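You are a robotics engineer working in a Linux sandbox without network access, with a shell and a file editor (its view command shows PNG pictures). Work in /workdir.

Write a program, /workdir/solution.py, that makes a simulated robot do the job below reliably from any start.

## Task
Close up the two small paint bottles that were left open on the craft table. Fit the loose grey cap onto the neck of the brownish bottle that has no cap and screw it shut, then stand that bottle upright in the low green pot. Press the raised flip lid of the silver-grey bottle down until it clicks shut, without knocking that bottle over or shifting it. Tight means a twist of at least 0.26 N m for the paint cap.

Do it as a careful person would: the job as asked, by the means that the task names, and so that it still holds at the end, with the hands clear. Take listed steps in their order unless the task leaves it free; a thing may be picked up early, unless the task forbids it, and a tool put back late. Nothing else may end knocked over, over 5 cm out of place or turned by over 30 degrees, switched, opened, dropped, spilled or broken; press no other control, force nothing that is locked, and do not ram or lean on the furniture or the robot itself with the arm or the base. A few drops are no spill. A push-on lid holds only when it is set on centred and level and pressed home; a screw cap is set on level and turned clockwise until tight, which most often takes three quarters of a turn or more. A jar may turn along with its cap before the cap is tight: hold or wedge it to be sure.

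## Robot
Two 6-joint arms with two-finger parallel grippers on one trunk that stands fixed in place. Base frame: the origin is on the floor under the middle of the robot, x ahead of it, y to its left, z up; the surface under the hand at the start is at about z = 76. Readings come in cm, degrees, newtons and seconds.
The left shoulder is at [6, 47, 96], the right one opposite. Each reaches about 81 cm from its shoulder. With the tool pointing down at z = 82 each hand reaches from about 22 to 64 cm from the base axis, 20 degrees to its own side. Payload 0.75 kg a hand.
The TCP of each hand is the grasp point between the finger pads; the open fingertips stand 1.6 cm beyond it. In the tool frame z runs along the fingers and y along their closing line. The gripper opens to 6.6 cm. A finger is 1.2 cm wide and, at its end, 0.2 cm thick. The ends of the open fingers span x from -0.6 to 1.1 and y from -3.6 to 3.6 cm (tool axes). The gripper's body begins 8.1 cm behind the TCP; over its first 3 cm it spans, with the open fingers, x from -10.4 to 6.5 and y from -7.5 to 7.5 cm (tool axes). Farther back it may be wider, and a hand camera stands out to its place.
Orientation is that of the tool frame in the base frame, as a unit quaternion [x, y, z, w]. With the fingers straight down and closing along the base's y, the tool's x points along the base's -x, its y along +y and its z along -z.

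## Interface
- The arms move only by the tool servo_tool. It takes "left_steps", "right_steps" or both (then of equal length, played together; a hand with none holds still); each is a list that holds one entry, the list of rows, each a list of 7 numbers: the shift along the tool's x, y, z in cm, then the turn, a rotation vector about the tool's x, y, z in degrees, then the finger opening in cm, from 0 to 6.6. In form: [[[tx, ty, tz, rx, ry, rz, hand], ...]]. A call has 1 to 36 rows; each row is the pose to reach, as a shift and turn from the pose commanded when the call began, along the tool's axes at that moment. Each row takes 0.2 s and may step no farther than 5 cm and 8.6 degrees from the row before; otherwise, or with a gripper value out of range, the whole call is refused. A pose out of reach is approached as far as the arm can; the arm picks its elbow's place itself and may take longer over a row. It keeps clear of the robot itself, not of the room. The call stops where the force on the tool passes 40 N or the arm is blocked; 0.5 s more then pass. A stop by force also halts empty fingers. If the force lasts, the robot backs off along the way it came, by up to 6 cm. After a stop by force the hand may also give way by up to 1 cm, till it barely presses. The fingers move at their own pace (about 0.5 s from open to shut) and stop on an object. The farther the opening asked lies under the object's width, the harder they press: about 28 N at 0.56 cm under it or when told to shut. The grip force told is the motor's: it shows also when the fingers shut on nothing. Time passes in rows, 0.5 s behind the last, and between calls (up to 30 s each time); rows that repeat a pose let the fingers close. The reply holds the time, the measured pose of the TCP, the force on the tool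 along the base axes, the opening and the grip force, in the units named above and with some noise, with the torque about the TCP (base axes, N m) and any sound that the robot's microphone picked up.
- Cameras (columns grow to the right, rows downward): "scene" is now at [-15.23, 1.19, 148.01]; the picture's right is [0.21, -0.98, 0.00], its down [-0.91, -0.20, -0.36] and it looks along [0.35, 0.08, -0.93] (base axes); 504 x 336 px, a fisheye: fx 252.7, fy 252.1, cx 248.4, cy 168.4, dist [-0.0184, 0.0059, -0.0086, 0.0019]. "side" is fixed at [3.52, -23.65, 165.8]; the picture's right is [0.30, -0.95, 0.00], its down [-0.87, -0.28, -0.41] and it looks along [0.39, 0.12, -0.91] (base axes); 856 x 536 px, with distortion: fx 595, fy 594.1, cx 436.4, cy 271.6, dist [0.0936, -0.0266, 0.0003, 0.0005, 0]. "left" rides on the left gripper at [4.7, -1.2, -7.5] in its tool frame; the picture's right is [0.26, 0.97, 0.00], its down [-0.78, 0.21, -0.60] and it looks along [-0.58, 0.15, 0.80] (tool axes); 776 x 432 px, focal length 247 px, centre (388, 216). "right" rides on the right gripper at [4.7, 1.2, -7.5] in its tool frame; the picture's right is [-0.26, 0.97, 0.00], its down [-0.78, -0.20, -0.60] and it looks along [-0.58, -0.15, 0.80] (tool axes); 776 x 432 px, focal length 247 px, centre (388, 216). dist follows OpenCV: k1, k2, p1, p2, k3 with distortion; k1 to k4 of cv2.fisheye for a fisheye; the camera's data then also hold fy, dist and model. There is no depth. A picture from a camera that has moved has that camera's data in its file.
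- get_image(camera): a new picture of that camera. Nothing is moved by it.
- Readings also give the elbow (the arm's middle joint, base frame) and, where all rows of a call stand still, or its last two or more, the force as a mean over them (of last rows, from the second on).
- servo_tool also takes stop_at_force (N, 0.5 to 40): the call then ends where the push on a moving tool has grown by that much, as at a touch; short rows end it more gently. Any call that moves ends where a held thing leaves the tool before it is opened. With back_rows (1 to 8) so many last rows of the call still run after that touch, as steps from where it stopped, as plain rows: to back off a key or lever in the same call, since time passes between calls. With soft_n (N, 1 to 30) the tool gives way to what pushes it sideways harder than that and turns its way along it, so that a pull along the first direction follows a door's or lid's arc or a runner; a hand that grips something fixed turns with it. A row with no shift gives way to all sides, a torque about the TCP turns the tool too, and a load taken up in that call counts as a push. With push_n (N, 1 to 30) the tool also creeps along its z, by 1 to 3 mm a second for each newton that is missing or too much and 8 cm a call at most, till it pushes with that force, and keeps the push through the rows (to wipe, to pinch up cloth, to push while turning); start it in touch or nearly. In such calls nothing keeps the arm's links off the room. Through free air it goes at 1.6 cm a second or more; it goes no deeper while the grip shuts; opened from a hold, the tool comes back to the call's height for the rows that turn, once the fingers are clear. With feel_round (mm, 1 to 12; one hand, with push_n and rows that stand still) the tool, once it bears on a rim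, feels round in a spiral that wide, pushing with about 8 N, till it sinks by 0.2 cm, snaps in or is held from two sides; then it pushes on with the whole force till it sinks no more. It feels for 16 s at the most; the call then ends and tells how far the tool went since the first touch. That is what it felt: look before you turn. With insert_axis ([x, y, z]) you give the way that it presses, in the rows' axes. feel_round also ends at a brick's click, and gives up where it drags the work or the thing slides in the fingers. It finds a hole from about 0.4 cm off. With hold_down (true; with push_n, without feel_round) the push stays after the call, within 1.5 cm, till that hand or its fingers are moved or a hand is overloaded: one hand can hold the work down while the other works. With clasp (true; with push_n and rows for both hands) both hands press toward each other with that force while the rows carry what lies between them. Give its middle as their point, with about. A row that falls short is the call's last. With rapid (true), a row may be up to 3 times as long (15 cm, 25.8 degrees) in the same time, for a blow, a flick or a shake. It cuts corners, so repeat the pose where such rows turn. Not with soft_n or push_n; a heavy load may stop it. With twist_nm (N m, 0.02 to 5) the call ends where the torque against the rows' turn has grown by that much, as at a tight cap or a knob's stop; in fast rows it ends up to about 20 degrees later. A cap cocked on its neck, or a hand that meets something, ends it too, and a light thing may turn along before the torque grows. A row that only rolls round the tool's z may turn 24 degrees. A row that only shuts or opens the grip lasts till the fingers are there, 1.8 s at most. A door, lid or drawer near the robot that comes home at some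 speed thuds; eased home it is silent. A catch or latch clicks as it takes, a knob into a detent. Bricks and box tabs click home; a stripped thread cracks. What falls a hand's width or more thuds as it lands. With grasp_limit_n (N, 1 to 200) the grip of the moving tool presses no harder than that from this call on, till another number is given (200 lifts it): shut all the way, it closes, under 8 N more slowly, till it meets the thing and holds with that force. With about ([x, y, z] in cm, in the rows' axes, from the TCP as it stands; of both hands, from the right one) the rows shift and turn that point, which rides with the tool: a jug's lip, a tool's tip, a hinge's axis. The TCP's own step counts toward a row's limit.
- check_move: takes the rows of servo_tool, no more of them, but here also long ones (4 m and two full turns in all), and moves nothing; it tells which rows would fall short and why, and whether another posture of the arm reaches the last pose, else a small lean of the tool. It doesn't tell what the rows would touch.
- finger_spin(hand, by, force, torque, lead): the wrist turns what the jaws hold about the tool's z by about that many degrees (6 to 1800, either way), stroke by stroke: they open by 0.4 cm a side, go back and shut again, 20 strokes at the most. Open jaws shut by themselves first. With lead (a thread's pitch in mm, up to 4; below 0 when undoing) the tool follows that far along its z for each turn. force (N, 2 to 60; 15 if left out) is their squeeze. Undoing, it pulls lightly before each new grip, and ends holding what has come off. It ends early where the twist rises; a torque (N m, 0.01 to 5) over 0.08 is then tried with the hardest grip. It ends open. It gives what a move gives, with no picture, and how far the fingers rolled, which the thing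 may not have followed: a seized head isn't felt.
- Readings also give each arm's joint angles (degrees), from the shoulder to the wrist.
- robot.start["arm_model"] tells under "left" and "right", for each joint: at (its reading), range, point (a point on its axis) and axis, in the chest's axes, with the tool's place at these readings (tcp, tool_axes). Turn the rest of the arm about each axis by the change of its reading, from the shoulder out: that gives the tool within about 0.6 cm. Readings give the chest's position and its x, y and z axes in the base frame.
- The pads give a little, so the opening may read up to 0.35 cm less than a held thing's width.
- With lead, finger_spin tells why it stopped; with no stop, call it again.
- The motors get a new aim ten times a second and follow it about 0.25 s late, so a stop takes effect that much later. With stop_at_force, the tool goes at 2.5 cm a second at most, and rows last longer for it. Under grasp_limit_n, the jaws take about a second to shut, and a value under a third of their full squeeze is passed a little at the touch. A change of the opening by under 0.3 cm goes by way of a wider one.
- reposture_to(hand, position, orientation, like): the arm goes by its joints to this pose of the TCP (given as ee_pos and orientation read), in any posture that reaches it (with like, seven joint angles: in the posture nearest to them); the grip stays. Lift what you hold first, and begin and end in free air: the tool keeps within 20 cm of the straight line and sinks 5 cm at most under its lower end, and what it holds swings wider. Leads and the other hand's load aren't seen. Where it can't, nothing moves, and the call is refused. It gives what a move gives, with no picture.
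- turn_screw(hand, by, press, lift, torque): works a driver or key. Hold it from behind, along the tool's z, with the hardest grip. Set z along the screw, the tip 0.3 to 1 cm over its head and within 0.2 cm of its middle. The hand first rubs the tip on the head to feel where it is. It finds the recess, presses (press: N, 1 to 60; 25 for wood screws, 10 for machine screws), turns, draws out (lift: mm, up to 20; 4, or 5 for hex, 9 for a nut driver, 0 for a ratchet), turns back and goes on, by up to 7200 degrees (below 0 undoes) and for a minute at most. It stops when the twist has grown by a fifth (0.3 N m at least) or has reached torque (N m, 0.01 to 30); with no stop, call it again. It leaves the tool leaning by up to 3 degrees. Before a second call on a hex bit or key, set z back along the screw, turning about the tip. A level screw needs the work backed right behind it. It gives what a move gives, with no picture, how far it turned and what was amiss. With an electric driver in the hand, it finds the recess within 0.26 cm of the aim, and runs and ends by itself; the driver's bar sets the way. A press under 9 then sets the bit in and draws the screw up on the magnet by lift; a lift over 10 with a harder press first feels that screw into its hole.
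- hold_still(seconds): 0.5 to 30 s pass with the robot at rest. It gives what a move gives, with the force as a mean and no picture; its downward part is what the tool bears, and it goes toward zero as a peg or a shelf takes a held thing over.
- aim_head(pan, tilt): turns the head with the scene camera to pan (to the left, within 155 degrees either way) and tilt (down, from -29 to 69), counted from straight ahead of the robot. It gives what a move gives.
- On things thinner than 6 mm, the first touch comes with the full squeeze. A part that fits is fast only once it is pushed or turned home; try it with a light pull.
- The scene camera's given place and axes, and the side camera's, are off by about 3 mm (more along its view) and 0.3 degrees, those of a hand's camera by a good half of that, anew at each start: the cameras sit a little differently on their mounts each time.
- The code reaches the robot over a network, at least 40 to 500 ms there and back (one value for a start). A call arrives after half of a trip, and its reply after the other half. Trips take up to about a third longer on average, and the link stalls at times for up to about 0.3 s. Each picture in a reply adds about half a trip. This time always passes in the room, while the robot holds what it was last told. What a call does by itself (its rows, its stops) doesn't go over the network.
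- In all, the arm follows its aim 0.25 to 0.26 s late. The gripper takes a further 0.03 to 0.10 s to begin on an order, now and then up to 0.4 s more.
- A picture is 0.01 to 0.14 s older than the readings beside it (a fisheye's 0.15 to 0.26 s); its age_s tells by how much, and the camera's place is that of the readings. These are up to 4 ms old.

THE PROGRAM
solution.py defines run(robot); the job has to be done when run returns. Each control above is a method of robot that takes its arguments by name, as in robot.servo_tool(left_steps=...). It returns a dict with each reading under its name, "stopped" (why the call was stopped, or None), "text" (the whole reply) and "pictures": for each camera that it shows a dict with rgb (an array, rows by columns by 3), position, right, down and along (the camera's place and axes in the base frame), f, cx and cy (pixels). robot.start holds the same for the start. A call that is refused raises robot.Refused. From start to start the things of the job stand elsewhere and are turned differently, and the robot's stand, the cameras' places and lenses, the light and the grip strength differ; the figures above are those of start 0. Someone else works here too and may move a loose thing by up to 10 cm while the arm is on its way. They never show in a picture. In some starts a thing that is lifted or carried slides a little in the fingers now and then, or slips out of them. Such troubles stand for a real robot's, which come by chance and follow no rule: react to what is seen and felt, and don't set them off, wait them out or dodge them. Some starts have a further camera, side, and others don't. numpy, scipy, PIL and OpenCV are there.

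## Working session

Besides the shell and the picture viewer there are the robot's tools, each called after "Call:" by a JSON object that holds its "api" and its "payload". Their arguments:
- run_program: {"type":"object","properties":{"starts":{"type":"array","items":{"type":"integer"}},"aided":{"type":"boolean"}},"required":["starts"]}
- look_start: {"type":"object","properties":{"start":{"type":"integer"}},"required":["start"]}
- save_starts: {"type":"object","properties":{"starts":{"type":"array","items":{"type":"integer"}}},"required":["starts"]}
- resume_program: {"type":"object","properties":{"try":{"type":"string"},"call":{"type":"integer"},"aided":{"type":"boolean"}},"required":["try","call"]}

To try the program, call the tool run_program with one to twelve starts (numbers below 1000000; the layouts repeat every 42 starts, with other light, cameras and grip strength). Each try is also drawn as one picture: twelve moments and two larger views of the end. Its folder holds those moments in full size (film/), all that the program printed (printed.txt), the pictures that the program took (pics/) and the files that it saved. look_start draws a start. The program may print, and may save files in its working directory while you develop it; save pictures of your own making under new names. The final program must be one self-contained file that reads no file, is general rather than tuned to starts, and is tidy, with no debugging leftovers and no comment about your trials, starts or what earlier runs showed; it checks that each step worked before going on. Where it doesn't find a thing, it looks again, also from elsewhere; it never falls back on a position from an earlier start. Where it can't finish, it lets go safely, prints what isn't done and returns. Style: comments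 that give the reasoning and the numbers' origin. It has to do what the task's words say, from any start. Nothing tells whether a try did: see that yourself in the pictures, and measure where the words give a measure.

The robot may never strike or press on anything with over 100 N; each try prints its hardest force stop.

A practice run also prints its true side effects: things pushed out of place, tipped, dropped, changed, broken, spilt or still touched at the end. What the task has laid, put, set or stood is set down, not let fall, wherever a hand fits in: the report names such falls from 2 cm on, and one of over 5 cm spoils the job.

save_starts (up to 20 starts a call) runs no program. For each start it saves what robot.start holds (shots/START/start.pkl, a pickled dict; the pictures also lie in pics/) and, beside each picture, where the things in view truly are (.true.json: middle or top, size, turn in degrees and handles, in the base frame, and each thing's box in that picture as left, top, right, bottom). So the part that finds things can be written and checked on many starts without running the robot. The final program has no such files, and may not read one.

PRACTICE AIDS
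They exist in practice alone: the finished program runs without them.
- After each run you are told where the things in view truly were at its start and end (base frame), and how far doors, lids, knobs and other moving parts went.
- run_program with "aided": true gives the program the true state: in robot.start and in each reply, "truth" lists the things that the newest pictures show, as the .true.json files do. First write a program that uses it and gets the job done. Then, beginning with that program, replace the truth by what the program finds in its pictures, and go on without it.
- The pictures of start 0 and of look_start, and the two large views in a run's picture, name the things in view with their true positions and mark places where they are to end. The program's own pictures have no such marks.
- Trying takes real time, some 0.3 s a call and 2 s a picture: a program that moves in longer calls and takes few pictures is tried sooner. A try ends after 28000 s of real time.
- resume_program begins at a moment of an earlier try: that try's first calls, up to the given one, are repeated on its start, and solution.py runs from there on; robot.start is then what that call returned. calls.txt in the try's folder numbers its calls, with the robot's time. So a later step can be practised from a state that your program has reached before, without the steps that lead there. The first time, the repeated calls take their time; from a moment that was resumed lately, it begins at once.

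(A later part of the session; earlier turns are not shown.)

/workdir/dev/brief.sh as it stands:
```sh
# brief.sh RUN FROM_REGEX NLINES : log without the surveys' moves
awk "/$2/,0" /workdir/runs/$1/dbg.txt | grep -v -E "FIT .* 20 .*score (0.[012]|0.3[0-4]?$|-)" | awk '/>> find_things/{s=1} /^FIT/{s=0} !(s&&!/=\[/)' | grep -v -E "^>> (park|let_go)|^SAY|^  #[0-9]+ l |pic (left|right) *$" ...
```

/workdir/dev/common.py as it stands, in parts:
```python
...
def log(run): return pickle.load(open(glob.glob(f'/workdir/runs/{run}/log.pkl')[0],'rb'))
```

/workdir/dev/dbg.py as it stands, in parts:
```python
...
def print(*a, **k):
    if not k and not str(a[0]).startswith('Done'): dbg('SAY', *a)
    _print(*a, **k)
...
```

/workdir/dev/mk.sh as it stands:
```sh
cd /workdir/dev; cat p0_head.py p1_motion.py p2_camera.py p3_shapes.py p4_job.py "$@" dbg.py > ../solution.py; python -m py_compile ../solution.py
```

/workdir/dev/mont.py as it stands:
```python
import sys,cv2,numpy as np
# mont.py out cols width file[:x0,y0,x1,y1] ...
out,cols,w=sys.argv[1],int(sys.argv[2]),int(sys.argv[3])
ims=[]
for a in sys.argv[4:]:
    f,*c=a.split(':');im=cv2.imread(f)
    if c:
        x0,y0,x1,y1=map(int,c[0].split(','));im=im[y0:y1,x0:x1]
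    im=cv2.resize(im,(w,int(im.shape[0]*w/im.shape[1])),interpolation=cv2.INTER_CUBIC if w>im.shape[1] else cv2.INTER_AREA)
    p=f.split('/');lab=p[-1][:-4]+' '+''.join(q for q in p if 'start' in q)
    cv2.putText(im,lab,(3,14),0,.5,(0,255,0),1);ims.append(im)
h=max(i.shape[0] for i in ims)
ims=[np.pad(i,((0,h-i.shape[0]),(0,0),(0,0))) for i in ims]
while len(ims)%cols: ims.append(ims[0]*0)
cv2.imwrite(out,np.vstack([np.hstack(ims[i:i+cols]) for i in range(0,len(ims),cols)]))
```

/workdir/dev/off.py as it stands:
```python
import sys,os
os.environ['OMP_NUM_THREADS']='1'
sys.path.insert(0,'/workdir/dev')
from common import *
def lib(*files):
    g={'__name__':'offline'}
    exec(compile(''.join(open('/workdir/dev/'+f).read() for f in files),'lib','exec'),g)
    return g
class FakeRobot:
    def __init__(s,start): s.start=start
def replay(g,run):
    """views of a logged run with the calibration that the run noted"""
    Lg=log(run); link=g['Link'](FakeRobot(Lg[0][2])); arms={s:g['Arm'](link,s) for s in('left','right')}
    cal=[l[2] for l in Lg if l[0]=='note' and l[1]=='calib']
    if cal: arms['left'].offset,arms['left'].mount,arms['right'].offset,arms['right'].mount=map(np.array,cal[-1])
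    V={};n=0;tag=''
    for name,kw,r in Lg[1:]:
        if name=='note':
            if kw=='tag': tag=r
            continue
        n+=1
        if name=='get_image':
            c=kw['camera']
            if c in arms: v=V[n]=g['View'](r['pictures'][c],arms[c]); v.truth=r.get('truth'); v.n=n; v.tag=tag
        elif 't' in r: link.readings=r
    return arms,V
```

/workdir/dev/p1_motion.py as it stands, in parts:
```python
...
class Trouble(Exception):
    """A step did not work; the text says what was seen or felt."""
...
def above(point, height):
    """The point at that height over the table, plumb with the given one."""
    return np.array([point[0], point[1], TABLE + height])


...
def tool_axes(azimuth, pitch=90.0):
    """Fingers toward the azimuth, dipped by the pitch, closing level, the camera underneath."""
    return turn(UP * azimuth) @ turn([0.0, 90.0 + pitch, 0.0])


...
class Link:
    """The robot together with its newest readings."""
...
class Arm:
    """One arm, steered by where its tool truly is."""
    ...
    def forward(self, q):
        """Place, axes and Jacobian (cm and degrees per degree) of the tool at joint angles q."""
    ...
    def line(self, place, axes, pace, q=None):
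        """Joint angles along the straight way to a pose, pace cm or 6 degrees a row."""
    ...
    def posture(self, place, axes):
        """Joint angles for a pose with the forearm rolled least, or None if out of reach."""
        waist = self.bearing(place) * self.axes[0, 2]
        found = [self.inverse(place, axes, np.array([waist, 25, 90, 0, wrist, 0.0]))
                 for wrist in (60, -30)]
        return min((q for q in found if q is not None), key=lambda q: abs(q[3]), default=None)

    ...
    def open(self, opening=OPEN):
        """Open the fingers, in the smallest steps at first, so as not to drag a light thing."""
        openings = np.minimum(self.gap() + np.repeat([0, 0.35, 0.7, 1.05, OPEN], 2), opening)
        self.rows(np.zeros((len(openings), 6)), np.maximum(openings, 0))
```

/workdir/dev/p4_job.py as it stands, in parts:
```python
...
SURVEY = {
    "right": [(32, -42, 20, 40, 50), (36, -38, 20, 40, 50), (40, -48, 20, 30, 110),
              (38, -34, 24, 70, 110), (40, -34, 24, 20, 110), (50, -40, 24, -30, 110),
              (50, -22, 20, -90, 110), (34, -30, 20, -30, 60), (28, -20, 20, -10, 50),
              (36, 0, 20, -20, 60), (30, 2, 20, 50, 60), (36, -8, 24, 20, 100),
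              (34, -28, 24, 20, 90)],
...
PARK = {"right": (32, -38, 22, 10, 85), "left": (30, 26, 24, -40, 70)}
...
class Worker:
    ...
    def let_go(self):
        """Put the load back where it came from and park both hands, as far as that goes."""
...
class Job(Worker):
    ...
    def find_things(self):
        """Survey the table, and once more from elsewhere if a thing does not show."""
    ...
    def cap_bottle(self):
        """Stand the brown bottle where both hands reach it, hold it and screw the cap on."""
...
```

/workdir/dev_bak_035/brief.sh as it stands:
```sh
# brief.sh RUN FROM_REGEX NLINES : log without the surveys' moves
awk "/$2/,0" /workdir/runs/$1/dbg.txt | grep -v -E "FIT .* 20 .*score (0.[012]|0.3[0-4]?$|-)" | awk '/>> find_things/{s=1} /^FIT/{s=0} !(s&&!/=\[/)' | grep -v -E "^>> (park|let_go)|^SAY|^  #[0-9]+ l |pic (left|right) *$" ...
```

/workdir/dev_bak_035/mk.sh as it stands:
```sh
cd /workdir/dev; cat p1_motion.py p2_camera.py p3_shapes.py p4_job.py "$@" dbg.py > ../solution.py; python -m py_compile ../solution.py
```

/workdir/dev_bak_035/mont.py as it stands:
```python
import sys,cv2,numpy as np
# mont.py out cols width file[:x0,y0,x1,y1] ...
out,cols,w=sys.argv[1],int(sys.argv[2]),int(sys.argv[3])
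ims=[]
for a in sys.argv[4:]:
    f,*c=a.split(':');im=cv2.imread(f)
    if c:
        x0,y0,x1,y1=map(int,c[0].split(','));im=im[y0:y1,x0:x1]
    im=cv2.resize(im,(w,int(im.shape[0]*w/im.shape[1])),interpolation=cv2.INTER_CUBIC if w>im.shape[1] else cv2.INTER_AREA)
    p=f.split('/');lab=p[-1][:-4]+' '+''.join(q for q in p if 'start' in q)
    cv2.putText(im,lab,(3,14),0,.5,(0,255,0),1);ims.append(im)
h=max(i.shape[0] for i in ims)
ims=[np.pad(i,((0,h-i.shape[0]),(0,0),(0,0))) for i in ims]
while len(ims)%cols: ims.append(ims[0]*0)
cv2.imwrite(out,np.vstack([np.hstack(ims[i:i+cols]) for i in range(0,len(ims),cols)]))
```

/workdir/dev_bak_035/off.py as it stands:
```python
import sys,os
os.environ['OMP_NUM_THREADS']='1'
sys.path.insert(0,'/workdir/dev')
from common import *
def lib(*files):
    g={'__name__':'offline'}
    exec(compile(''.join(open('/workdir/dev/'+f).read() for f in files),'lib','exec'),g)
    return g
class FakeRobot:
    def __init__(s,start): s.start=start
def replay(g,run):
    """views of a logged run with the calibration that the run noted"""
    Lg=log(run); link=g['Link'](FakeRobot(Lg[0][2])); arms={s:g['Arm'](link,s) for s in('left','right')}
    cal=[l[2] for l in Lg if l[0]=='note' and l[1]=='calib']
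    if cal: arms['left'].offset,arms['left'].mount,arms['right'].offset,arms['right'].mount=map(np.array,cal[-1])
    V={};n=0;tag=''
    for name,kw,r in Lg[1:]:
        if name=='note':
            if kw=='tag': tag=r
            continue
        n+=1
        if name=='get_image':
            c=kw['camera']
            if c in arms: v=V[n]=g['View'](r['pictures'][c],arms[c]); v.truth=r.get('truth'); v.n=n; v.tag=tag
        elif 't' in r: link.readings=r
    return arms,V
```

View /workdir/runs/039_start4263/film.png

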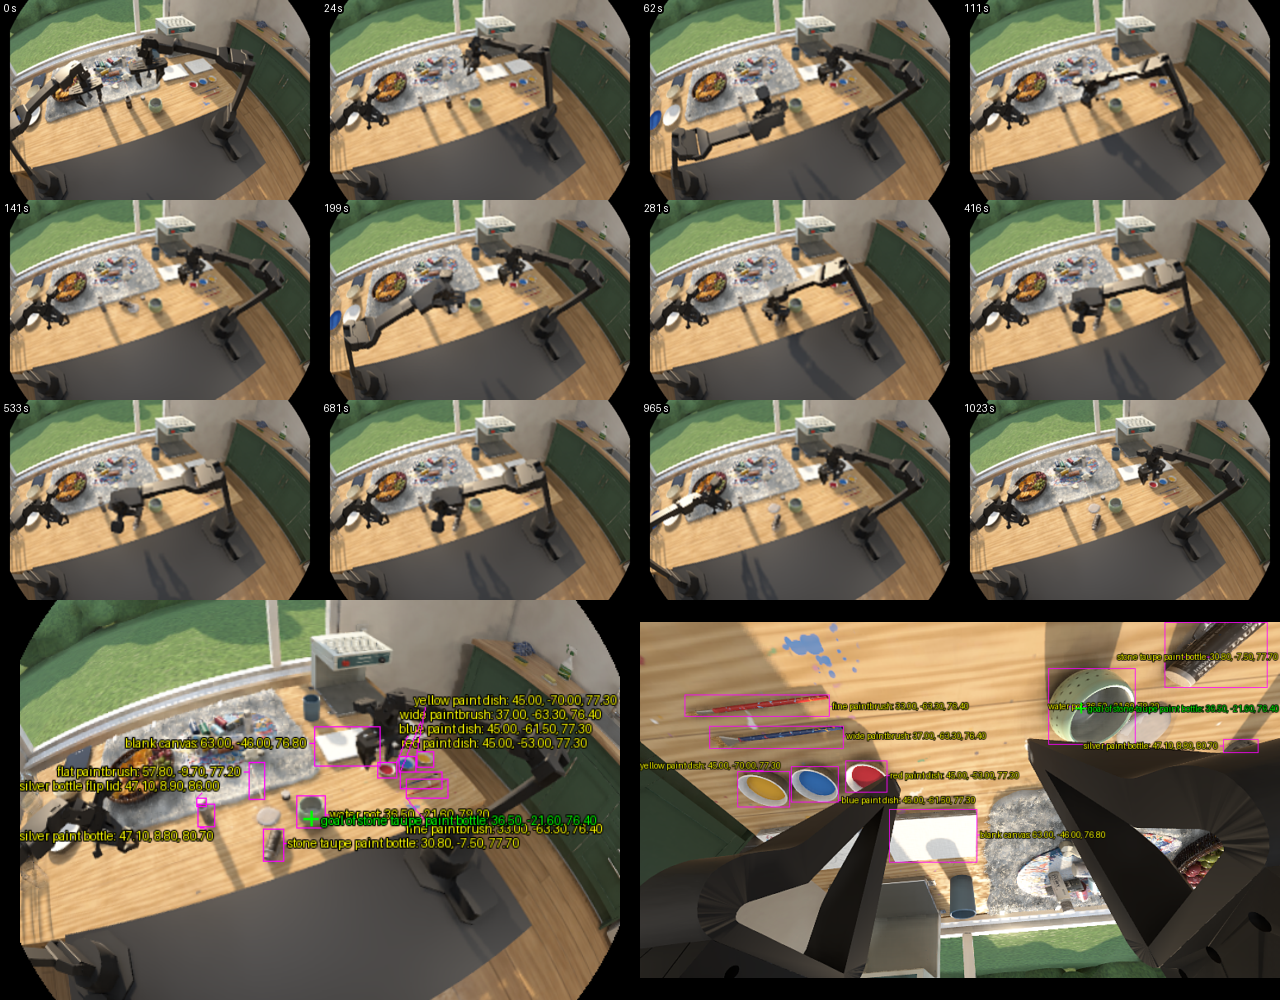

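```bash
cd /workdir && cat > dev/stop1.py <<'EOF'


def run(robot):
    job = Job(robot)
    def stop(*a): raise Trouble('test: far enough')
    job.set_cap_on = stop
    try:
        job.find_things(); job.cap_bottle()
    except Trouble as t:
        print('T', t); job.let_go()
EOF
sh dev/mk.sh stop1.py; R=runs/039_start4263/pics; python dev/mont.py /tmp/m.png 2 700 $R/058_right.png $R/060_right.png $R/067_right.png $R/070_right.png
```

```text
(no output)
```

View /tmp/m.png

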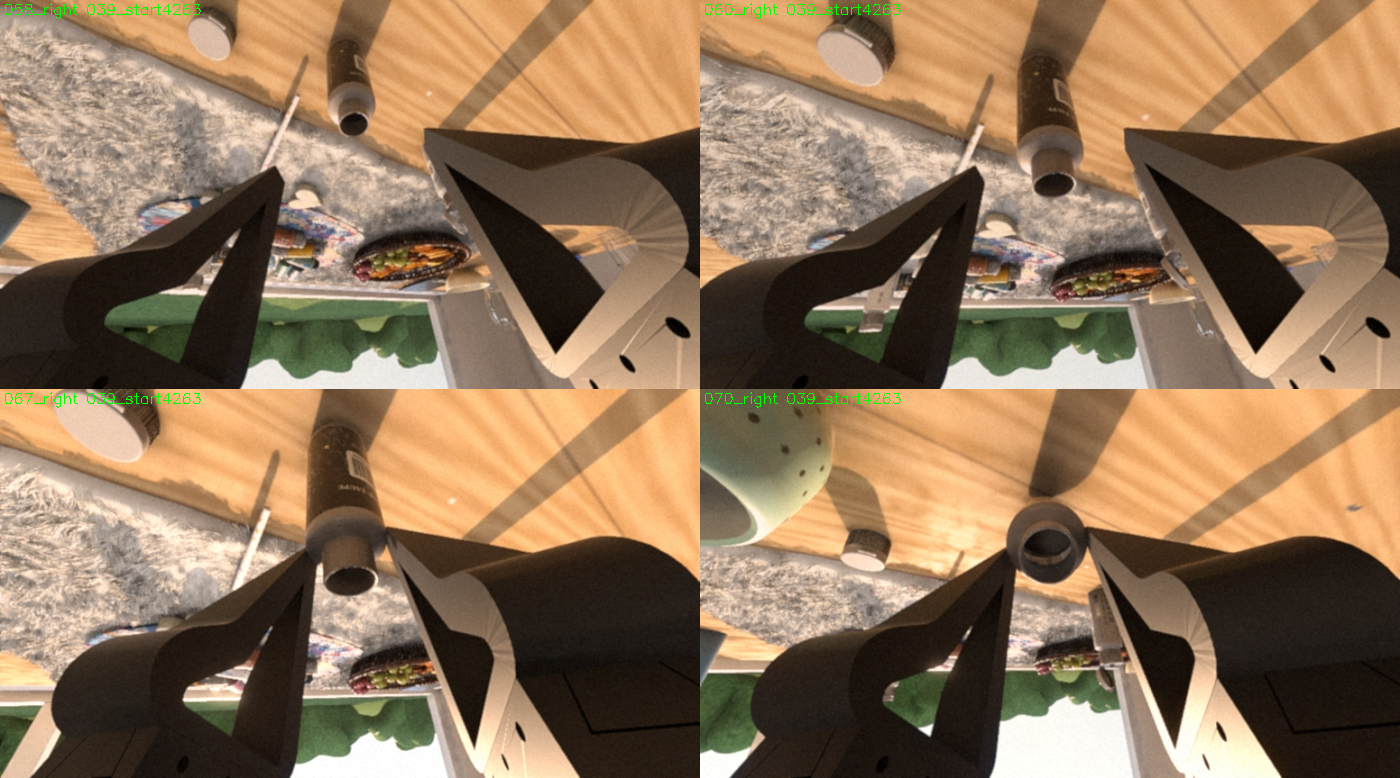

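Call:
{"api": "run_program", "payload": {"starts": [4263,909999], "aided": true}}

```text
start 4263: the program ran to its end; ended at 190 s after 93 calls; force stops 0; side effects: none; picture: runs/040_start4263/film.png
truly, at the start (base frame, cm): stone taupe paint bottle middle [43.8, -7.1, 80.7], turned 53.0 degrees; water pot top [36.5, -21.6, 76.4], turned 46.0 degrees; silver bottle flip lid middle [48.2, 8.6, 87.2], turned to 70.0 degrees (shut 0.0, open 150.0); paint cap middle [47.0, 9.0, 84.9], turned 180.0 degrees; silver paint bottle middle [47.0, 9.0, 80.7], turned 180.0 degrees; water pot middle [36.5, -21.6, 79.2], turned 46.0 degrees; stone taupe bottle flip lid middle [47.0, -17.0, 78.0], turned to -0.0 degrees (shut 0.0, open 150.0); paint cap middle [47.0, -17.0, 76.8], turned 180.0 degrees; flat paintbrush middle [57.8, -9.7, 77.2], turned 0.0 degrees; clay heart middle [64.4, -1.6, 77.4], turned 180.0 degrees; tea biscuit middle [67.5, 28.8, 79.2], turned 177.0 degrees; tea biscuit middle [68.2, 27.2, 79.0], turned 177.0 degrees; grape middle [70.4, 23.3, 79.9], turned 180.0 degrees; grape middle [71.7, 21.6, 80.7], turned 180.0 degrees
truly, at the end (base frame, cm): stone taupe paint bottle middle [32.8, -9.0, 80.7], turned 53.0 degrees; water pot top [36.5, -21.6, 76.4], turned 46.0 degrees; silver bottle flip lid middle [48.2, 8.6, 87.2], turned to 70.0 degrees (shut 0.0, open 150.0); water pot middle [36.5, -21.6, 79.2], turned 46.0 degrees; paint cap middle [47.0, 9.0, 84.9], turned 180.0 degrees; red paint dish middle [45.0, -53.0, 77.3], turned 180.0 degrees; silver paint bottle middle [47.0, 9.0, 80.7], turned 180.0 degrees; fine paintbrush middle [33.0, -63.3, 76.4], turned -89.0 degrees; stone taupe bottle flip lid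 middle [47.0, -17.0, 78.0], turned to 0.0 degrees (shut 0.0, open 150.0); paint cap middle [47.0, -17.0, 76.8], turned -179.0 degrees; blue paint dish middle [45.0, -61.5, 77.3], turned 180.0 degrees; wide paintbrush middle [37.0, -63.3, 76.4], turned -89.0 degrees; blank canvas middle [63.0, -46.0, 76.8], turned -92.0 degrees; yellow paint dish middle [45.0, -70.0, 77.3], turned 180.0 degrees; flat paintbrush middle [57.8, -9.7, 77.2], turned 0.0 degrees
truly, parts that move: silver bottle flip lid turns from 0 (shut) to 150 (open) degrees: 70 at the start, 70 to 70 on the way, 70 at the end; stone taupe bottle flip lid turns from 0 (shut) to 150 (open) degrees: -0 at the start, -0 to -0 on the way, 0 at the end; raw sienna bottle flip lid turns from 0 (shut) to 150 (open) degrees: 0 at the start, 0 to 0 on the way, 0 at the end; ivory bottle flip lid turns from 0 (shut) to 150 (open) degrees: -0 at the start, -0 to -0 on the way, -0 at the end
T test: far enough

start 909999: the program ran to its end; ended at 203 s after 88 calls; force stops 0; side effects: none; picture: runs/040_start909999/film.png
truly, at the start (base frame, cm): stone taupe paint bottle middle [46.4, -14.0, 80.7], turned -121.0 degrees; water pot top [37.7, -46.3, 76.4], turned -28.0 degrees; silver bottle flip lid middle [48.2, -1.4, 87.2], turned to 70.0 degrees (shut 0.0, open 150.0); paint cap middle [47.0, -1.0, 84.9], turned 180.0 degrees; water pot middle [37.7, -46.3, 79.2], turned -28.0 degrees; silver paint bottle middle [47.0, -1.0, 80.7], turned 180.0 degrees; stone taupe bottle flip lid middle [47.0, -27.0, 78.0], turned to -0.0 degrees (shut 0.0, open 150.0); paint cap middle [47.0, -27.0, 76.8], turned 180.0 degrees; red paint dish middle [45.0, -63.0, 77.3], turned 180.0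 degrees; flat paintbrush middle [57.8, -19.7, 77.2], turned 0.0 degrees
truly, at the end (base frame, cm): stone taupe paint bottle middle [35.9, -9.0, 80.7], turned -123.0 degrees; water pot top [37.7, -46.3, 76.4], turned -28.0 degrees; silver bottle flip lid middle [48.2, -1.4, 87.2], turned to 70.0 degrees (shut 0.0, open 150.0); water pot middle [37.7, -46.3, 79.2], turned -28.0 degrees; stone taupe bottle flip lid middle [47.0, -27.0, 78.0], turned to -0.0 degrees (shut 0.0, open 150.0); paint cap middle [47.0, -27.0, 76.8], turned 180.0 degrees; paint cap middle [47.0, -1.0, 84.9], turned 180.0 degrees; red paint dish middle [45.0, -63.0, 77.3], turned 180.0 degrees; silver paint bottle middle [47.0, -1.0, 80.7], turned 180.0 degrees; flat paintbrush middle [57.8, -19.7, 77.2], turned 0.0 degrees; blank canvas middle [63.0, -56.0, 76.8], turned -92.0 degrees; fine paintbrush middle [33.0, -73.3, 76.4], turned -89.0 degrees; blue paint dish middle [45.0, -71.5, 77.3], turned 180.0 degrees; tea biscuit middle [67.5, 18.8, 79.2], turned 177.0 degrees; wide paintbrush middle [37.0, -73.3, 76.4], turned -89.0 degrees; tea biscuit middle [68.2, 17.2, 79.0], turned 177.0 degrees
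truly, parts that move: silver bottle flip lid turns from 0 (shut) to 150 (open) degrees: 70 at the start, 70 to 70 on the way, 70 at the end; stone taupe bottle flip lid turns from 0 (shut) to 150 (open) degrees: -0 at the start, -0 to -0 on the way, -0 at the end; ivory bottle flip lid turns from 0 (shut) to 150 (open) degrees: -0 at the start, -0 to -0 on the way, -0 at the end; raw sienna bottle flip lid turns from 0 (shut) to 150 (open) degrees: 0 at the start, 0 to 0 on the way, 0 at the end; snow white bottle flip lid turns from 0 (shut) to 150 (open) degrees: -0 at the start, -0 to -0 on the way, -0 at the end
T test: far enough
```

```bash
cd /workdir && cat dev/res.py; cat > solution.py <<'EOF'
def run(robot):
    s = robot.start
    for h in ('left','right'):
        print(h, [s.get(h+'_'+k) for k in ('ee_pos','ft_force','finger_gap','gripper_force','joint angles','elbow')])
    print(s.get('stopped'), s.get('heard'))
    for c in ('right','left','side','scene'):
        try: r = robot.get_image(camera=c)
        except Exception as e: continue
        print(c,[(t['centre'],t.get('tilt')) for t in r.get('truth',[]) if t['name']=='stone taupe paint bottle'])
EOF
sed -n '36,46p' runs/039_start909999/calls.txt | tr '\n' ';'; sh dev/brief.sh 040_start4263 '>> shift' 30
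```

```text
# res.py body.py RUN:call ...  -> builds solution.py that restores the job's state at these moments and runs body(job)
import sys,os
sys.path.insert(0,'/workdir/dev')
from common import *
out=[]
NAMES={'brown bottle':'BROWN','capped bottle':'CAPPED','silver bottle':'SILVER','cap':'CAP','green pot':'POT'}
for a in sys.argv[2:]:
    run,call=a.split(':');n=0;at={};cal=None;pos=None
    for name,kw,r in log(run)[1:]:
        if name=='note':
            if kw=='calib': cal=[np.round(c,4).tolist() for c in r]
            if kw=='fit' and r[0] in NAMES and r[6][2]>.45 and not r[5] and r[6][0][2]<77.5:
                k=NAMES[r[0]]
                if r[1]==1 or k not in at or at[k][2]!=n: at[k]=(np.round(r[6][0],2).tolist(),r[6][2],n)
            continue
        if n==int(call): break
        n+=1
        if 't' in r: pos=r['right_ee_pos']+r['left_ee_pos']
    out.append((pos,cal,{k:v[0] for k,v in at.items()}))
src=f'''

_STATES = {out!r}
def run(robot):
    job = Job(robot)
    pos, cal, at = min(_STATES, key=lambda s: np.abs(np.array(s[0]) - (robot.start['right_ee_pos'] + robot.start['left_ee_pos'])).max())
    job.left.offset, job.left.mount, job.right.offset, job.right.mount = cal = list(map(np.array, cal))
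    note('calib', cal)
    job.calibrated = job.surveyed = True; job.surveys = 1
    for k, v in at.items(): job.at[globals()[k]] = np.array(v)
    for arm in (job.left, job.right): arm.opening = 0.0 if arm.read('gripper_force') > 5 else min(arm.gap() + .01, OPEN)
    body(job)
'''
open('/workdir/dev/_res.py','w').write(src+open('/workdir/dev/'+sys.argv[1]).read())
os.system('sh /workdir/dev/mk.sh _res.py');print([o[2] for o in out])
36 66.2 s get_image;37 69.5 s servo_tool;38 69.8 s get_image;39 73.8 s servo_tool;40 74.0 s get_image;41 76.9 s servo_tool;42 78.7 s servo_tool;43 82.3 s servo_tool;44 83.9 s servo_tool;45 87.1 s servo_tool;46 87.4 s get_image;>> shift brown bottle 
>> pick brown bottle 
 #44 r p [42.01, -9.31, 92.13] g 6.6 0.1 
FIT brown bottle 1 [43.97 -6.92 75.79] d [ 0.08 0.09 -0.18] score 0.7
 #46 r p [42.9, -8.03, 86.07] g 6.6 0.1 
FIT brown bottle 1 [43.95 -6.95 75.9 ] d [-0.01 -0.03 0.11] score 0.71
 #48 r p [43.76, -7.26, 82.17] g 6.6 0.0 
 #49 r p [43.79, -7.13, 82.24] g 6.6 0.0 
 #50 r p [43.67, -7.15, 82.19] g 3.32 32.6 
>> carry 
 #51 r p [43.84, -7.22, 83.91] g 3.32 33.2 brown=[[43.9,-7.2,82.4],53.0,1]
 #52 r p [43.62, -7.18, 84.52] g 3.32 33.3 brown=[[43.7,-7.1,83.0],53.0,0]
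FIT brown bottle 1 [43.77 -6.94 78.28] d [0.04 0.01 0.09] lean [0.58 0.01] score 0.68
 #54 r p [32.93, -9.14, 84.42] g 3.32 33.0 brown=[[32.9,-9.1,82.9],53.0,1]
FIT brown bottle 1 [33.12 -8.93 78.15] d [ 0.02 0.02 -0.01] lean [-0.25 0.27] score 0.7
>> put_down 
 #56 r p [32.75, -9.13, 83.22] g 3.32 32.5 brown=[[32.8,-9.0,81.7],53.0,0]
 #57 r p [32.93, -9.19, 82.99] g 3.32 32.4 brown=[[33.0,-9.1,81.4],53.0,0]
 #58 r p [32.83, -9.15, 82.36] g 3.32 32.7 brown=[[32.8,-9.1,80.8],52.0,0]
 #59 r p [32.79, -9.09, 82.41] g 6.6 0.1 brown=[[32.9,-9.0,80.7],53.0,0]
 #60 r p [31.1, -11.28, 92.72] g 6.6 0.0 
FIT brown bottle 1 [33.11 -8.83 75.8 ] d [ 0.11 0.17 -0.4 ] score 0.71
 #62 r p [31.74, -38.05, 98.17] g 6.6 0.2 
>> hold brown bottle
FIT brown bottle 1 [33.14 -9.28 75.8 ] d [ 0.03 -0.45 0. ] score 0.71
FIT brown bottle 1 [33. -9. 76.04] d [-0.14 0.28 0.24] score 0.63
FIT brown bottle 1 [32.94 -8.88 76.04] d [-0.06 0.12 0.01] score 0.57
>> pick cap 
 #72 r p [47.12, -17.58, 92.38] g 6.6 0.0 brown=[[32.8,-9.0,80.7],53.0,0]
FIT cap 1 [ 47.16 -16.86 76.07] d [0.03 0.03 0.02] score 0.7
```

Call:
{"api": "resume_program", "payload": {"try": "039_start4263", "call": 54, "aided": true}}

```text
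start 4263: the program ran to its end; ended at 119 s after 4 calls; force stops 0; side effects: paint taupe is still touched; picture: runs/041_start4263/film.png
truly, at the start (base frame, cm): stone taupe paint bottle middle [43.8, -7.1, 80.7], turned 53.0 degrees; water pot top [36.5, -21.6, 76.4], turned 46.0 degrees; silver bottle flip lid middle [48.2, 8.6, 87.2], turned to 70.0 degrees (shut 0.0, open 150.0); paint cap middle [47.0, 9.0, 84.9], turned 180.0 degrees; silver paint bottle middle [47.0, 9.0, 80.7], turned 180.0 degrees; water pot middle [36.5, -21.6, 79.2], turned 46.0 degrees; stone taupe bottle flip lid middle [47.0, -17.0, 78.0], turned to -0.0 degrees (shut 0.0, open 150.0); paint cap middle [47.0, -17.0, 76.8], turned 180.0 degrees; flat paintbrush middle [57.8, -9.7, 77.2], turned 0.0 degrees; clay heart middle [64.4, -1.6, 77.4], turned 180.0 degrees; tea biscuit middle [67.5, 28.8, 79.2], turned 177.0 degrees; tea biscuit middle [68.2, 27.2, 79.0], turned 177.0 degrees; grape middle [70.4, 23.3, 79.9], turned 180.0 degrees; grape middle [71.7, 21.6, 80.7], turned 180.0 degrees
truly, at the end (base frame, cm): stone taupe paint bottle middle [34.7, -8.0, 80.7], turned 62.0 degrees; water pot top [36.5, -21.6, 76.4], turned 46.0 degrees; silver bottle flip lid middle [48.2, 8.6, 87.2], turned to 70.0 degrees (shut 0.0, open 150.0); water pot middle [36.5, -21.6, 79.2], turned 46.0 degrees; stone taupe bottle flip lid middle [47.0, -17.0, 78.0], turned to -0.0 degrees (shut 0.0, open 150.0); paint cap middle [47.0, -17.0, 76.8], turned 180.0 degrees; paint cap middle [47.0, 9.0, 84.9], turned 180.0 degrees; silver paint bottle middle [47.0, 9.0, 80.7], turned 180.0 degrees; flat paintbrush middle [57.8, -9.7, 77.2], turned 0.0 degrees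; clay heart middle [64.4, -1.6, 77.4], turned 180.0 degrees; clay flower middle [69.9, -11.9, 78.9], turned 180.0 degrees; raw sienna paint bottle middle [76.5, -2.8, 78.9], turned -4.0 degrees
truly, parts that move: silver bottle flip lid turns from 0 (shut) to 150 (open) degrees: 70 at the start, 70 to 70 on the way, 70 at the end; stone taupe bottle flip lid turns from 0 (shut) to 150 (open) degrees: -0 at the start, -0 to -0 on the way, -0 at the end; ivory bottle flip lid turns from 0 (shut) to 150 (open) degrees: -0 at the start, -0 to -0 on the way, -0 at the end; raw sienna bottle flip lid turns from 0 (shut) to 150 (open) degrees: 0 at the start, 0 to 0 on the way, 0 at the end
left [[29.91, 25.95, 100.3], [-0.3, -0.2, -0.1], 6.6, 0.1, [41.8, -19.8, 0.0, 124.1, -0.8, 54.2, 2.5], [2.61, 49.97, 126.21]]
right [[33.31, -8.85, 84.07], [1.3, 2.2, 4.4], 3.34, 33.2, [58.1, 20.5, 0.0, 111.7, -22.0, 23.9, 26.1], [14.49, -33.4, 122.0]]
None None
right [([34.7, -8.0, 80.7], 41)]
left [([34.7, -8.0, 80.7], 41)]
side [([34.7, -8.0, 80.7], 41)]
scene [([34.7, -8.0, 80.7], 41)]
```

Call:
{"api": "resume_program", "payload": {"try": "039_start909999", "call": 41, "aided": true}}

```text
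start 909999: the program ran to its end; ended at 79 s after 4 calls; force stops 1, the hardest at 40 N; side effects: none; picture: runs/042_start909999/film.png
truly, at the start (base frame, cm): stone taupe paint bottle middle [46.4, -14.0, 80.7], turned -121.0 degrees; water pot top [37.7, -46.3, 76.4], turned -28.0 degrees; silver bottle flip lid middle [48.2, -1.4, 87.2], turned to 70.0 degrees (shut 0.0, open 150.0); paint cap middle [47.0, -1.0, 84.9], turned 180.0 degrees; water pot middle [37.7, -46.3, 79.2], turned -28.0 degrees; silver paint bottle middle [47.0, -1.0, 80.7], turned 180.0 degrees; stone taupe bottle flip lid middle [47.0, -27.0, 78.0], turned to -0.0 degrees (shut 0.0, open 150.0); paint cap middle [47.0, -27.0, 76.8], turned 180.0 degrees; red paint dish middle [45.0, -63.0, 77.3], turned 180.0 degrees; flat paintbrush middle [57.8, -19.7, 77.2], turned 0.0 degrees
truly, at the end (base frame, cm): stone taupe paint bottle middle [46.4, -14.0, 80.7], turned -121.0 degrees; water pot top [37.7, -46.3, 76.4], turned -28.0 degrees; silver bottle flip lid middle [48.2, -1.4, 87.2], turned to 70.0 degrees (shut 0.0, open 150.0); paint cap middle [47.0, -1.0, 84.9], turned 180.0 degrees; water pot middle [37.7, -46.3, 79.2], turned -28.0 degrees; silver paint bottle middle [47.0, -1.0, 80.7], turned 180.0 degrees; stone taupe bottle flip lid middle [47.0, -27.0, 78.0], turned to -0.0 degrees (shut 0.0, open 150.0); paint cap middle [47.0, -27.0, 76.8], turned 180.0 degrees; red paint dish middle [45.0, -63.0, 77.3], turned 180.0 degrees; tea biscuit middle [67.5, 18.8, 79.2], turned 177.0 degrees; tea biscuit middle [68.2, 17.2, 79.0], turned 177.0 degrees; grape middle [69.1, 14.1, 78.5], turned 180.0 degrees; grape middle [70.4, 13.3, 79.9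], turned 180.0 degrees; flat paintbrush middle [57.8, -19.7, 77.2], turned 0.0 degrees; grape middle [71.7, 11.6, 80.7], turned 180.0 degrees; grape middle [72.5, 14.2, 82.2], turned 180.0 degrees
truly, parts that move: silver bottle flip lid turns from 0 (shut) to 150 (open) degrees: 70 at the start, 70 to 70 on the way, 70 at the end; stone taupe bottle flip lid turns from 0 (shut) to 150 (open) degrees: -0 at the start, -0 to -0 on the way, -0 at the end; ivory bottle flip lid turns from 0 (shut) to 150 (open) degrees: -0 at the start, -0 to -0 on the way, -0 at the end; raw sienna bottle flip lid turns from 0 (shut) to 150 (open) degrees: 0 at the start, 0 to 0 on the way, 0 at the end
left [[39.29, 7.58, 101.77], [-5.8, 6.8, -0.8], 6.6, 0.2, [44.5, 40.2, 0.0, 38.3, 14.4, 106.7, 64.7], [23.0, 30.2, 115.08]]
right [[31.96, -38.05, 98.15], [0.1, 0.3, -0.8], 6.6, 0.0, [19.3, -17.3, 0.0, 123.5, -0.4, 68.4, 9.3], [2.89, -48.1, 126.39]]
stopped in row 9 (left hand): the force on the tool passed its limit at 40 N (the readings are from after the stop); the commanded pose is now the measured one None
right [([46.4, -14.0, 80.7], 0)]
left [([46.4, -14.0, 80.7], 0)]
side [([46.4, -14.0, 80.7], 0)]
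scene [([46.4, -14.0, 80.7], 0)]
```

```bash
cd /workdir && cp dev/final_v1.txt solution.py && cat > /tmp/sv.py <<'EOF'
import sys
sys.path.insert(0,'/workdir/dev')
from off import *
g=lib('p1_motion.py','p2_camera.py','p3_shapes.py','p4_job.py');globals().update({k:v for k,v in g.items() if k[0]!='_'})
np.set_printoptions(precision=1,suppress=True,linewidth=200)
Lg=log('040_start909999'); link=Link(FakeRobot(Lg[0][2]))
for side in ('right','left'):
    arm=Arm(link,side);print(arm.limits.T)
    x,y,h,a,p=PARK[side];q=arm.posture(above((x,y),h),tool_axes(a,p))
    for shift in (0,2,-2):
      for x,y,h,a,p in SURVEY[side]+[PARK[side]]:
        P=np.array(arm.line(above((x-abs(shift),y),h+abs(shift)),tool_axes(a+5*shift,p),3.0,q))
        sv=[np.linalg.svd(np.linalg.inv(arm.forward(k)[2]*np.r_[[57.3/100]*3,[1]*3][:,None]).T[:3],compute_uv=False)[0] for k in P]
        if shift==0 or max(sv)>9: print(side,shift,(x,y,h,a,p),P[-1],'n',len(P),'maxstep',np.abs(np.diff(np.vstack([q,P]),axis=0)).max(0),'N/Nm',round(max(sv),1))
        q=P[-1]
EOF
python /tmp/sv.py; grep -E "^  #(3[0-9]|4[0-3]) l" runs/040_start909999/dbg.txt | cut -c1-90
```

```text
[[-175. -104.    2. -175. -105. -175.]
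 [ 175.   70.  178.  175.  126.  175.]]
right 0 (32, -42, 20, 40, 50) [-11.4 -30.9 147.6  44.9  45.3 -78.8] n 8 maxstep [ 5.8  3.1  3.5  9.7  4.9 16.3] N/Nm 9.9
right 0 (36, -38, 20, 40, 50) [  2.1 -22.5 141.8  43.2  35.2 -68.3] n 2 maxstep [7.4 4.4 3.2 1.  5.6 5.5] N/Nm 9.7
right 0 (40, -48, 20, 30, 110) [  3.5  11.   97.6  -8.8  89.5 -25.1] n 11 maxstep [ 0.2  3.7  4.1 10.   5.2  9.8] N/Nm 8.4
right 0 (38, -34, 24, 70, 110) [ 29.5   8.   93.7 -12.9  93.7 -39.6] n 7 maxstep [3.8 1.1 1.4 0.6 0.7 2.3] N/Nm 6.1
right 0 (40, -34, 24, 20, 110) [ 20.8  15.2  83.7   0.3 101.2   0.7] n 9 maxstep [1.  1.1 1.5 1.6 1.4 4.6] N/Nm 6.8
right 0 (50, -40, 24, -30, 110) [  4.1  29.7  60.9  11.5 105.9  35.6] n 9 maxstep [2.2 1.7 2.8 1.3 0.7 4.3] N/Nm 9.6
right 0 (50, -22, 20, -90, 110) [ 22.4  25.2  76.   19.5  71.9 107.4] n 10 maxstep [2.3 0.7 1.9 2.  3.7 7.7] N/Nm 9.3
right 0 (34, -30, 20, -30, 60) [ 48.6  -6.8 122.9 -33.7  62.   94.3] n 13 maxstep [2.9 2.5 3.9 4.4 1.1 2.6] N/Nm 7.3
right 0 (28, -20, 20, -10, 50) [ 72.2  -2.4 122.3 -45.7  62.8 104.9] n 4 maxstep [6.4 1.8 0.9 3.  0.4 3.3] N/Nm 5.1
right 0 (36, 0, 20, -20, 60) [ 67.8  42.   50.  -30.   87.2  89. ] n 8 maxstep [ 0.8  7.7 14.   2.1  6.   2.7] N/Nm 12.2
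right 0 (30, 2, 20, 50, 60) [ 67.   20.8  86.  -11.9  45.   23.2] n 12 maxstep [0.5 3.  5.3 3.8 4.7 8.1] N/Nm 10.8
right 0 (36, -8, 24, 20, 100) [ 50.4  35.6  49.2   5.2 103.9  31.2] n 9 maxstep [2.  2.8 5.3 2.9 6.7 1.9] N/Nm 12.4
right 0 (34, -28, 24, 20, 90) [ 34.2  -2.7 104.8   0.   78.   14.1] n 7 maxstep [ 3.3  7.5 12.5  1.   6.1  3.2] N/Nm 9.5
right 0 (32, -38, 22, 10, 85) [ 19.7 -16.8 123.3  -0.9  68.6  10. ] n 4 maxstep [4.3 3.8 5.2 0.4 2.6 1.8] N/Nm 5.6
right 2 (32, -42, 20, 40, 50) [-17.1 -33.1 144.8  43.6  59.  -87.3] n 9 maxstep [ 5.8  3.2  3.1  7.1  3.8 13.6] N/Nm 9.1
right 2 (50, -40, 24, -30, 110) [  5.5  26.4  62.6   9.  109.   27. ] n 9 maxstep [2.3 1.8 2.9 1.3 0.7 4.2] N/Nm 9.3
right 2 (50, -22, 20, -90, 110) [22.9 23.1 75.6 20.  77.5 99.2] n 10 maxstep [2.2 0.5 1.5 2.2 3.6 7.5] N/Nm 9.1
right 2 (36, 0, 20, -20, 60) [ 69.6  35.   58.6 -29.7  81.7  82.7] n 8 maxstep [ 1.1  6.9 12.1  2.1  5.1  2.3] N/Nm 10.1
right 2 (30, 2, 20, 50, 60) [67.1 17.6 86.9 -5.  45.9  9.6] n 12 maxstep [0.6 2.5 4.3 4.3 4.3 8.5] N/Nm 9.3
right 2 (36, -8, 24, 20, 100) [ 52.7  33.3  49.3   4.  106.6  23.5] n 9 maxstep [1.8 2.8 5.3 1.2 6.8 2. ] N/Nm 12.4
right 2 (34, -28, 24, 20, 90) [ 36.2  -6.4 105.1   0.   81.4   6.1] n 7 maxstep [ 3.4  7.7 12.6  0.9  6.2  3.4] N/Nm 9.4
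right -2 (32, -42, 20, 40, 50) [ -6.3 -42.  149.4  33.4  43.7 -54.9] n 7 maxstep [ 6.3  3.6  3.8 10.3  5.2 14.2] N/Nm 13.4
right -2 (36, -38, 20, 40, 50) [  8.7 -31.7 143.9  25.8  32.4 -38.9] n 2 maxstep [8.5 5.3 3.  3.8 6.4 8.5] N/Nm 13.2
right -2 (40, -48, 20, 30, 110) [  2.    7.1  98.9  -6.1  93.1 -17.4] n 11 maxstep [1.1 3.9 4.1 5.6 6.  4.9] N/Nm 10.5
right -2 (36, 0, 20, -20, 60) [ 69.6  45.6  39.6 -29.9  99.   95.8] n 8 maxstep [ 1.2  9.  16.8  1.6  7.   3.2] N/Nm 16.5
right -2 (30, 2, 20, 50, 60) [ 71.4  19.8  83.6 -19.2  52.1  39.9] n 12 maxstep [0.7 3.6 6.7 2.7 5.2 6.8] N/Nm 13.4
right -2 (36, -8, 24, 20, 100) [ 51.6  31.4  52.5   6.8 103.5  42.7] n 9 maxstep [2.3 2.2 4.1 4.2 5.8 1.7] N/Nm 11.5
right -2 (34, -28, 24, 20, 90) [ 36.2  -6.4 105.1   0.   81.4  26.1] n 7 maxstep [ 3.2  7.1 11.5  1.2  5.3  3.1] N/Nm 9.1
[[-175. -104.    2. -175. -105. -175.]
 [ 175.   70.  178.  175.  126.  175.]]
left 0 (30, 20, 20, -90, 60) [ 35.3  -6.6 122.6  32.   50.2 -72.6] n 9 maxstep [0.8 2.1 0.9 4.  2.2 8.7] N/Nm 6.5
left 0 (48, 20, 20, -90, 50) [ 18.6  20.9  89.8  43.3  62.4 -89.9] n 6 maxstep [3.9 5.  6.9 2.8 2.6 5.1] N/Nm 6.5
left 0 (32, 6, 20, -90, 100) [ 59.7  33.7  60.2  -5.1  94.8 -30.4] n 9 maxstep [4.9 4.7 7.5 7.3 7.8 8.4] N/Nm 9.8
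left 0 (30, -6, 20, -30, 70) [ 70.   37.1  55.9 -13.3  71.9  42.4] n 12 maxstep [1.2 1.  1.3 2.1 2.3 6.7] N/Nm 10.6
left 0 (28, -4, 20, 10, 40) [ 82.6  42.3  58.  -50.1  85.4  99.5] n 9 maxstep [1.6 2.  2.6 4.9 3.7 7.3] N/Nm 10.2
left 0 (36, 6, 24, -20, 100) [ 51.7  40.8  39.8   5.5 107.8  33. ] n 12 maxstep [2.8 3.4 6.4 5.3 6.6 6.5] N/Nm 16.4
left 0 (44, 10, 29, 70, 110) [ 37.2  32.6  46.5  19.2  94.5 109.7] n 16 maxstep [1.1 0.8 0.9 1.4 1.4 4.9] N/Nm 17.3
left 0 (30, 26, 24, -40, 70) [ 41.5 -18.7 123.2  -0.6  55.5   1.7] n 20 maxstep [0.3 2.9 5.  1.4 2.1 6.1] N/Nm 11.7
left 2 (32, 6, 20, -90, 100) [ 61.   31.6  59.9  -3.3  98.  -19.2] n 9 maxstep [5.  5.3 8.3 8.4 8.3 9.7] N/Nm 9.8
left 2 (30, -6, 20, -30, 70) [ 72.9  37.6  51.2 -16.1  79.3  54.2] n 12 maxstep [1.2 1.5 2.2 2.3 2.1 6.5] N/Nm 11.8
left 2 (28, -4, 20, 10, 40) [ 84.3  48.9  41.9 -49.  100.4  99.8] n 9 maxstep [1.6 2.8 3.6 4.5 4.1 6.4] N/Nm 15.4
left 2 (36, 6, 24, -20, 100) [ 52.9  36.3  44.    7.1 106.9  44.5] n 12 maxstep [2.9 4.5 5.3 5.  4.8 5.6] N/Nm 14.3
left 2 (44, 10, 29, 70, 110) [ 39.1  25.8  53.9  17.4  90.2 120.7] n 16 maxstep [1.1 0.8 0.9 1.3 1.4 5. ] N/Nm 14.3
left 2 (30, 26, 24, -40, 70) [ 47.6 -21.9 122.1  -6.8  60.9  19.8] n 20 maxstep [0.5 2.7 3.9 1.4 1.7 5.8] N/Nm 10.2
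left -2 (32, 6, 20, -90, 100) [ 62.2  30.2  62.2  -6.2  95.5 -38. ] n 9 maxstep [5.2 4.5 6.9 6.6 7.  7.6] N/Nm 9.4
left -2 (30, -6, 20, -30, 70) [ 71.   33.3  58.7 -10.7  71.1  32.9] n 12 maxstep [1.1 0.8 0.8 1.9 2.3 6.6] N/Nm 10.1
left -2 (28, -4, 20, 10, 40) [ 84.7  34.6  67.9 -51.2  78.   96.3] n 9 maxstep [1.7 1.6 3.4 5.2 3.3 7.8] N/Nm 9.4
left -2 (36, 6, 24, -20, 100) [ 54.   38.7  39.8   4.4 110.6  25.2] n 12 maxstep [2.8 3.8 6.9 5.6 7.2 7.1] N/Nm 16.4
left -2 (44, 10, 29, 70, 110) [ 38.2  32.7  42.4  20.2 101.2 102.8] n 16 maxstep [1.2 0.8 1.1 1.5 1.4 4.9] N/Nm 18.8
left -2 (30, 26, 24, -40, 70) [ 41.9 -22.3 122.4   3.2  60.2  -9.3] n 20 maxstep [0.4 3.3 5.9 1.5 2.3 6.4] N/Nm 12.7
  #31 l p [48.09, 19.93, 95.95] q6 -89.9 F [-4.2, 0.8, -1.0] Tz 0.16 g 6.6 0.0    
  #33 l p [32.26, 6.04, 95.74] q6 -30.1 F [-5.2, 7.9, -3.8] Tz -0.06 g 6.6 0.1    
  #35 l p [29.96, -5.98, 96.11] q6 42.4 F [-5.4, 14.9, -5.0] Tz -0.06 g 6.6 0.1    
  #37 l p [28.01, -4.11, 95.86] q6 99.6 F [0.5, -1.5, -0.1] Tz -0.13 g 6.6 0.0    
  #39 l p [36.01, 5.93, 100.16] q6 32.9 F [8.4, -11.3, 6.3] Tz 0.01 g 6.6 0.0    
  #41 l p [44.18, 10.01, 104.11] q6 109.6 F [22.1, -16.7, 9.9] Tz -0.16 g 6.6 0.1    
  #43 l p [29.83, 26.2, 100.67] q6 2.0 F [-1.3, 1.2, -2.3] Tz -0.03 g 6.6 0.0    
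```

```bash
cd /workdir && cat > dev/slides.py <<'EOF'
# true slides in the fingers, from the dbg logs
import sys,re,os,ast,numpy as np
for run in sys.argv[1:]:
    if not os.path.exists(run+'/dbg.txt'): continue
    T={};prev=None;tag='';out=[];thing=None
    for l in open(run+'/dbg.txt'):
        if l.startswith('>> pick'): thing='cap' if l.split()[2]=='cap' else 'brown';nm=l.split()[2]
        if l.startswith('>>'): tag=l.split()[1]
        for k,v in re.findall(r'(\w+)=\[(\[.*?\])',l): T[k]=np.array(ast.literal_eval(v))
        m=re.match(r'  #(\d+) r p (\[.*?\]).* g (\S+) (\S+)',l)
        if m and thing in T:
            p=np.array(ast.literal_eval(m[2]));g=float(m[3]);held=2<g<3.6 and float(m[4])>10
            d=np.linalg.norm(T[thing]-p)
            if prev and prev[0] and tag not in('screw_cap','tighten') and float(m[4])>10 and (d-prev[2]>.35 or g<1):
                out.append(f"#{m[1]} {nm} {tag} {'SLIP' if g<1 else 'slide'} {d-prev[2]:.1f} dz{(p-prev[1])[2]:.1f} dxy{np.linalg.norm((p-prev[1])[:2]):.1f}")
            prev=(held,p,d)
    if out: print(os.path.basename(run),' | '.join(out))
EOF
python dev/slides.py runs/01[3-9]* runs/02* runs/03* runs/040*
```

```text
017_start14 #133 capped pick SLIP 8.0 dz8.0 dxy0.2
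018_start7 #53 brown pick slide 1.2 dz0.4 dxy12.6
018_start8 #52 brown pick slide 1.1 dz0.4 dxy10.0
019_start14 #137 capped pick SLIP 7.4 dz7.4 dxy0.2
022_start16 #152 capped pick SLIP 7.6 dz7.6 dxy0.1
023_start23 #53 brown carry slide 1.6 dz1.7 dxy0.1
024_start25 #51 brown carry slide 1.5 dz0.8 dxy0.2
025_start31 #55 brown carry slide 1.8 dz0.0 dxy10.0
027_start37 #52 brown carry slide 0.9 dz1.0 dxy0.1 | #229 capped carry slide 0.7 dz7.6 dxy0.0 | #319 capped pick slide 0.4 dz16.8 dxy0.3 | #382 capped pick SLIP 10.7 dz10.9 dxy0.2 | #455 capped pick SLIP 9.5 dz9.6 dxy0.2 | #529 capped pick SLIP 10.3 dz10.5 dxy0.2
035_start37 #165 capped carry SLIP 7.7 dz7.7 dxy0.2
035_start38 #55 brown carry slide 2.1 dz0.5 dxy0.5 | #218 capped carry slide 0.6 dz7.5 dxy0.1
035_start39 #218 cap pick slide 0.6 dz-0.2 dxy0.9
036_start36 #56 brown carry slide 0.4 dz1.1 dxy5.1
036_start37 #54 brown carry slide 1.6 dz1.7 dxy0.1 | #326 capped pick slide 0.6 dz0.9 dxy6.8 | #382 capped pick slide 0.5 dz1.3 dxy5.7 | #387 capped pick slide 0.4 dz-0.2 dxy0.8
036_start38 #107 cap pick slide 14.6 dz14.5 dxy2.6 | #108 cap pick slide 0.7 dz0.8 dxy5.4
036_start5 #162 capped carry SLIP 7.9 dz7.9 dxy0.1
037_start37 #186 capped carry SLIP 7.9 dz7.9 dxy0.1
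```

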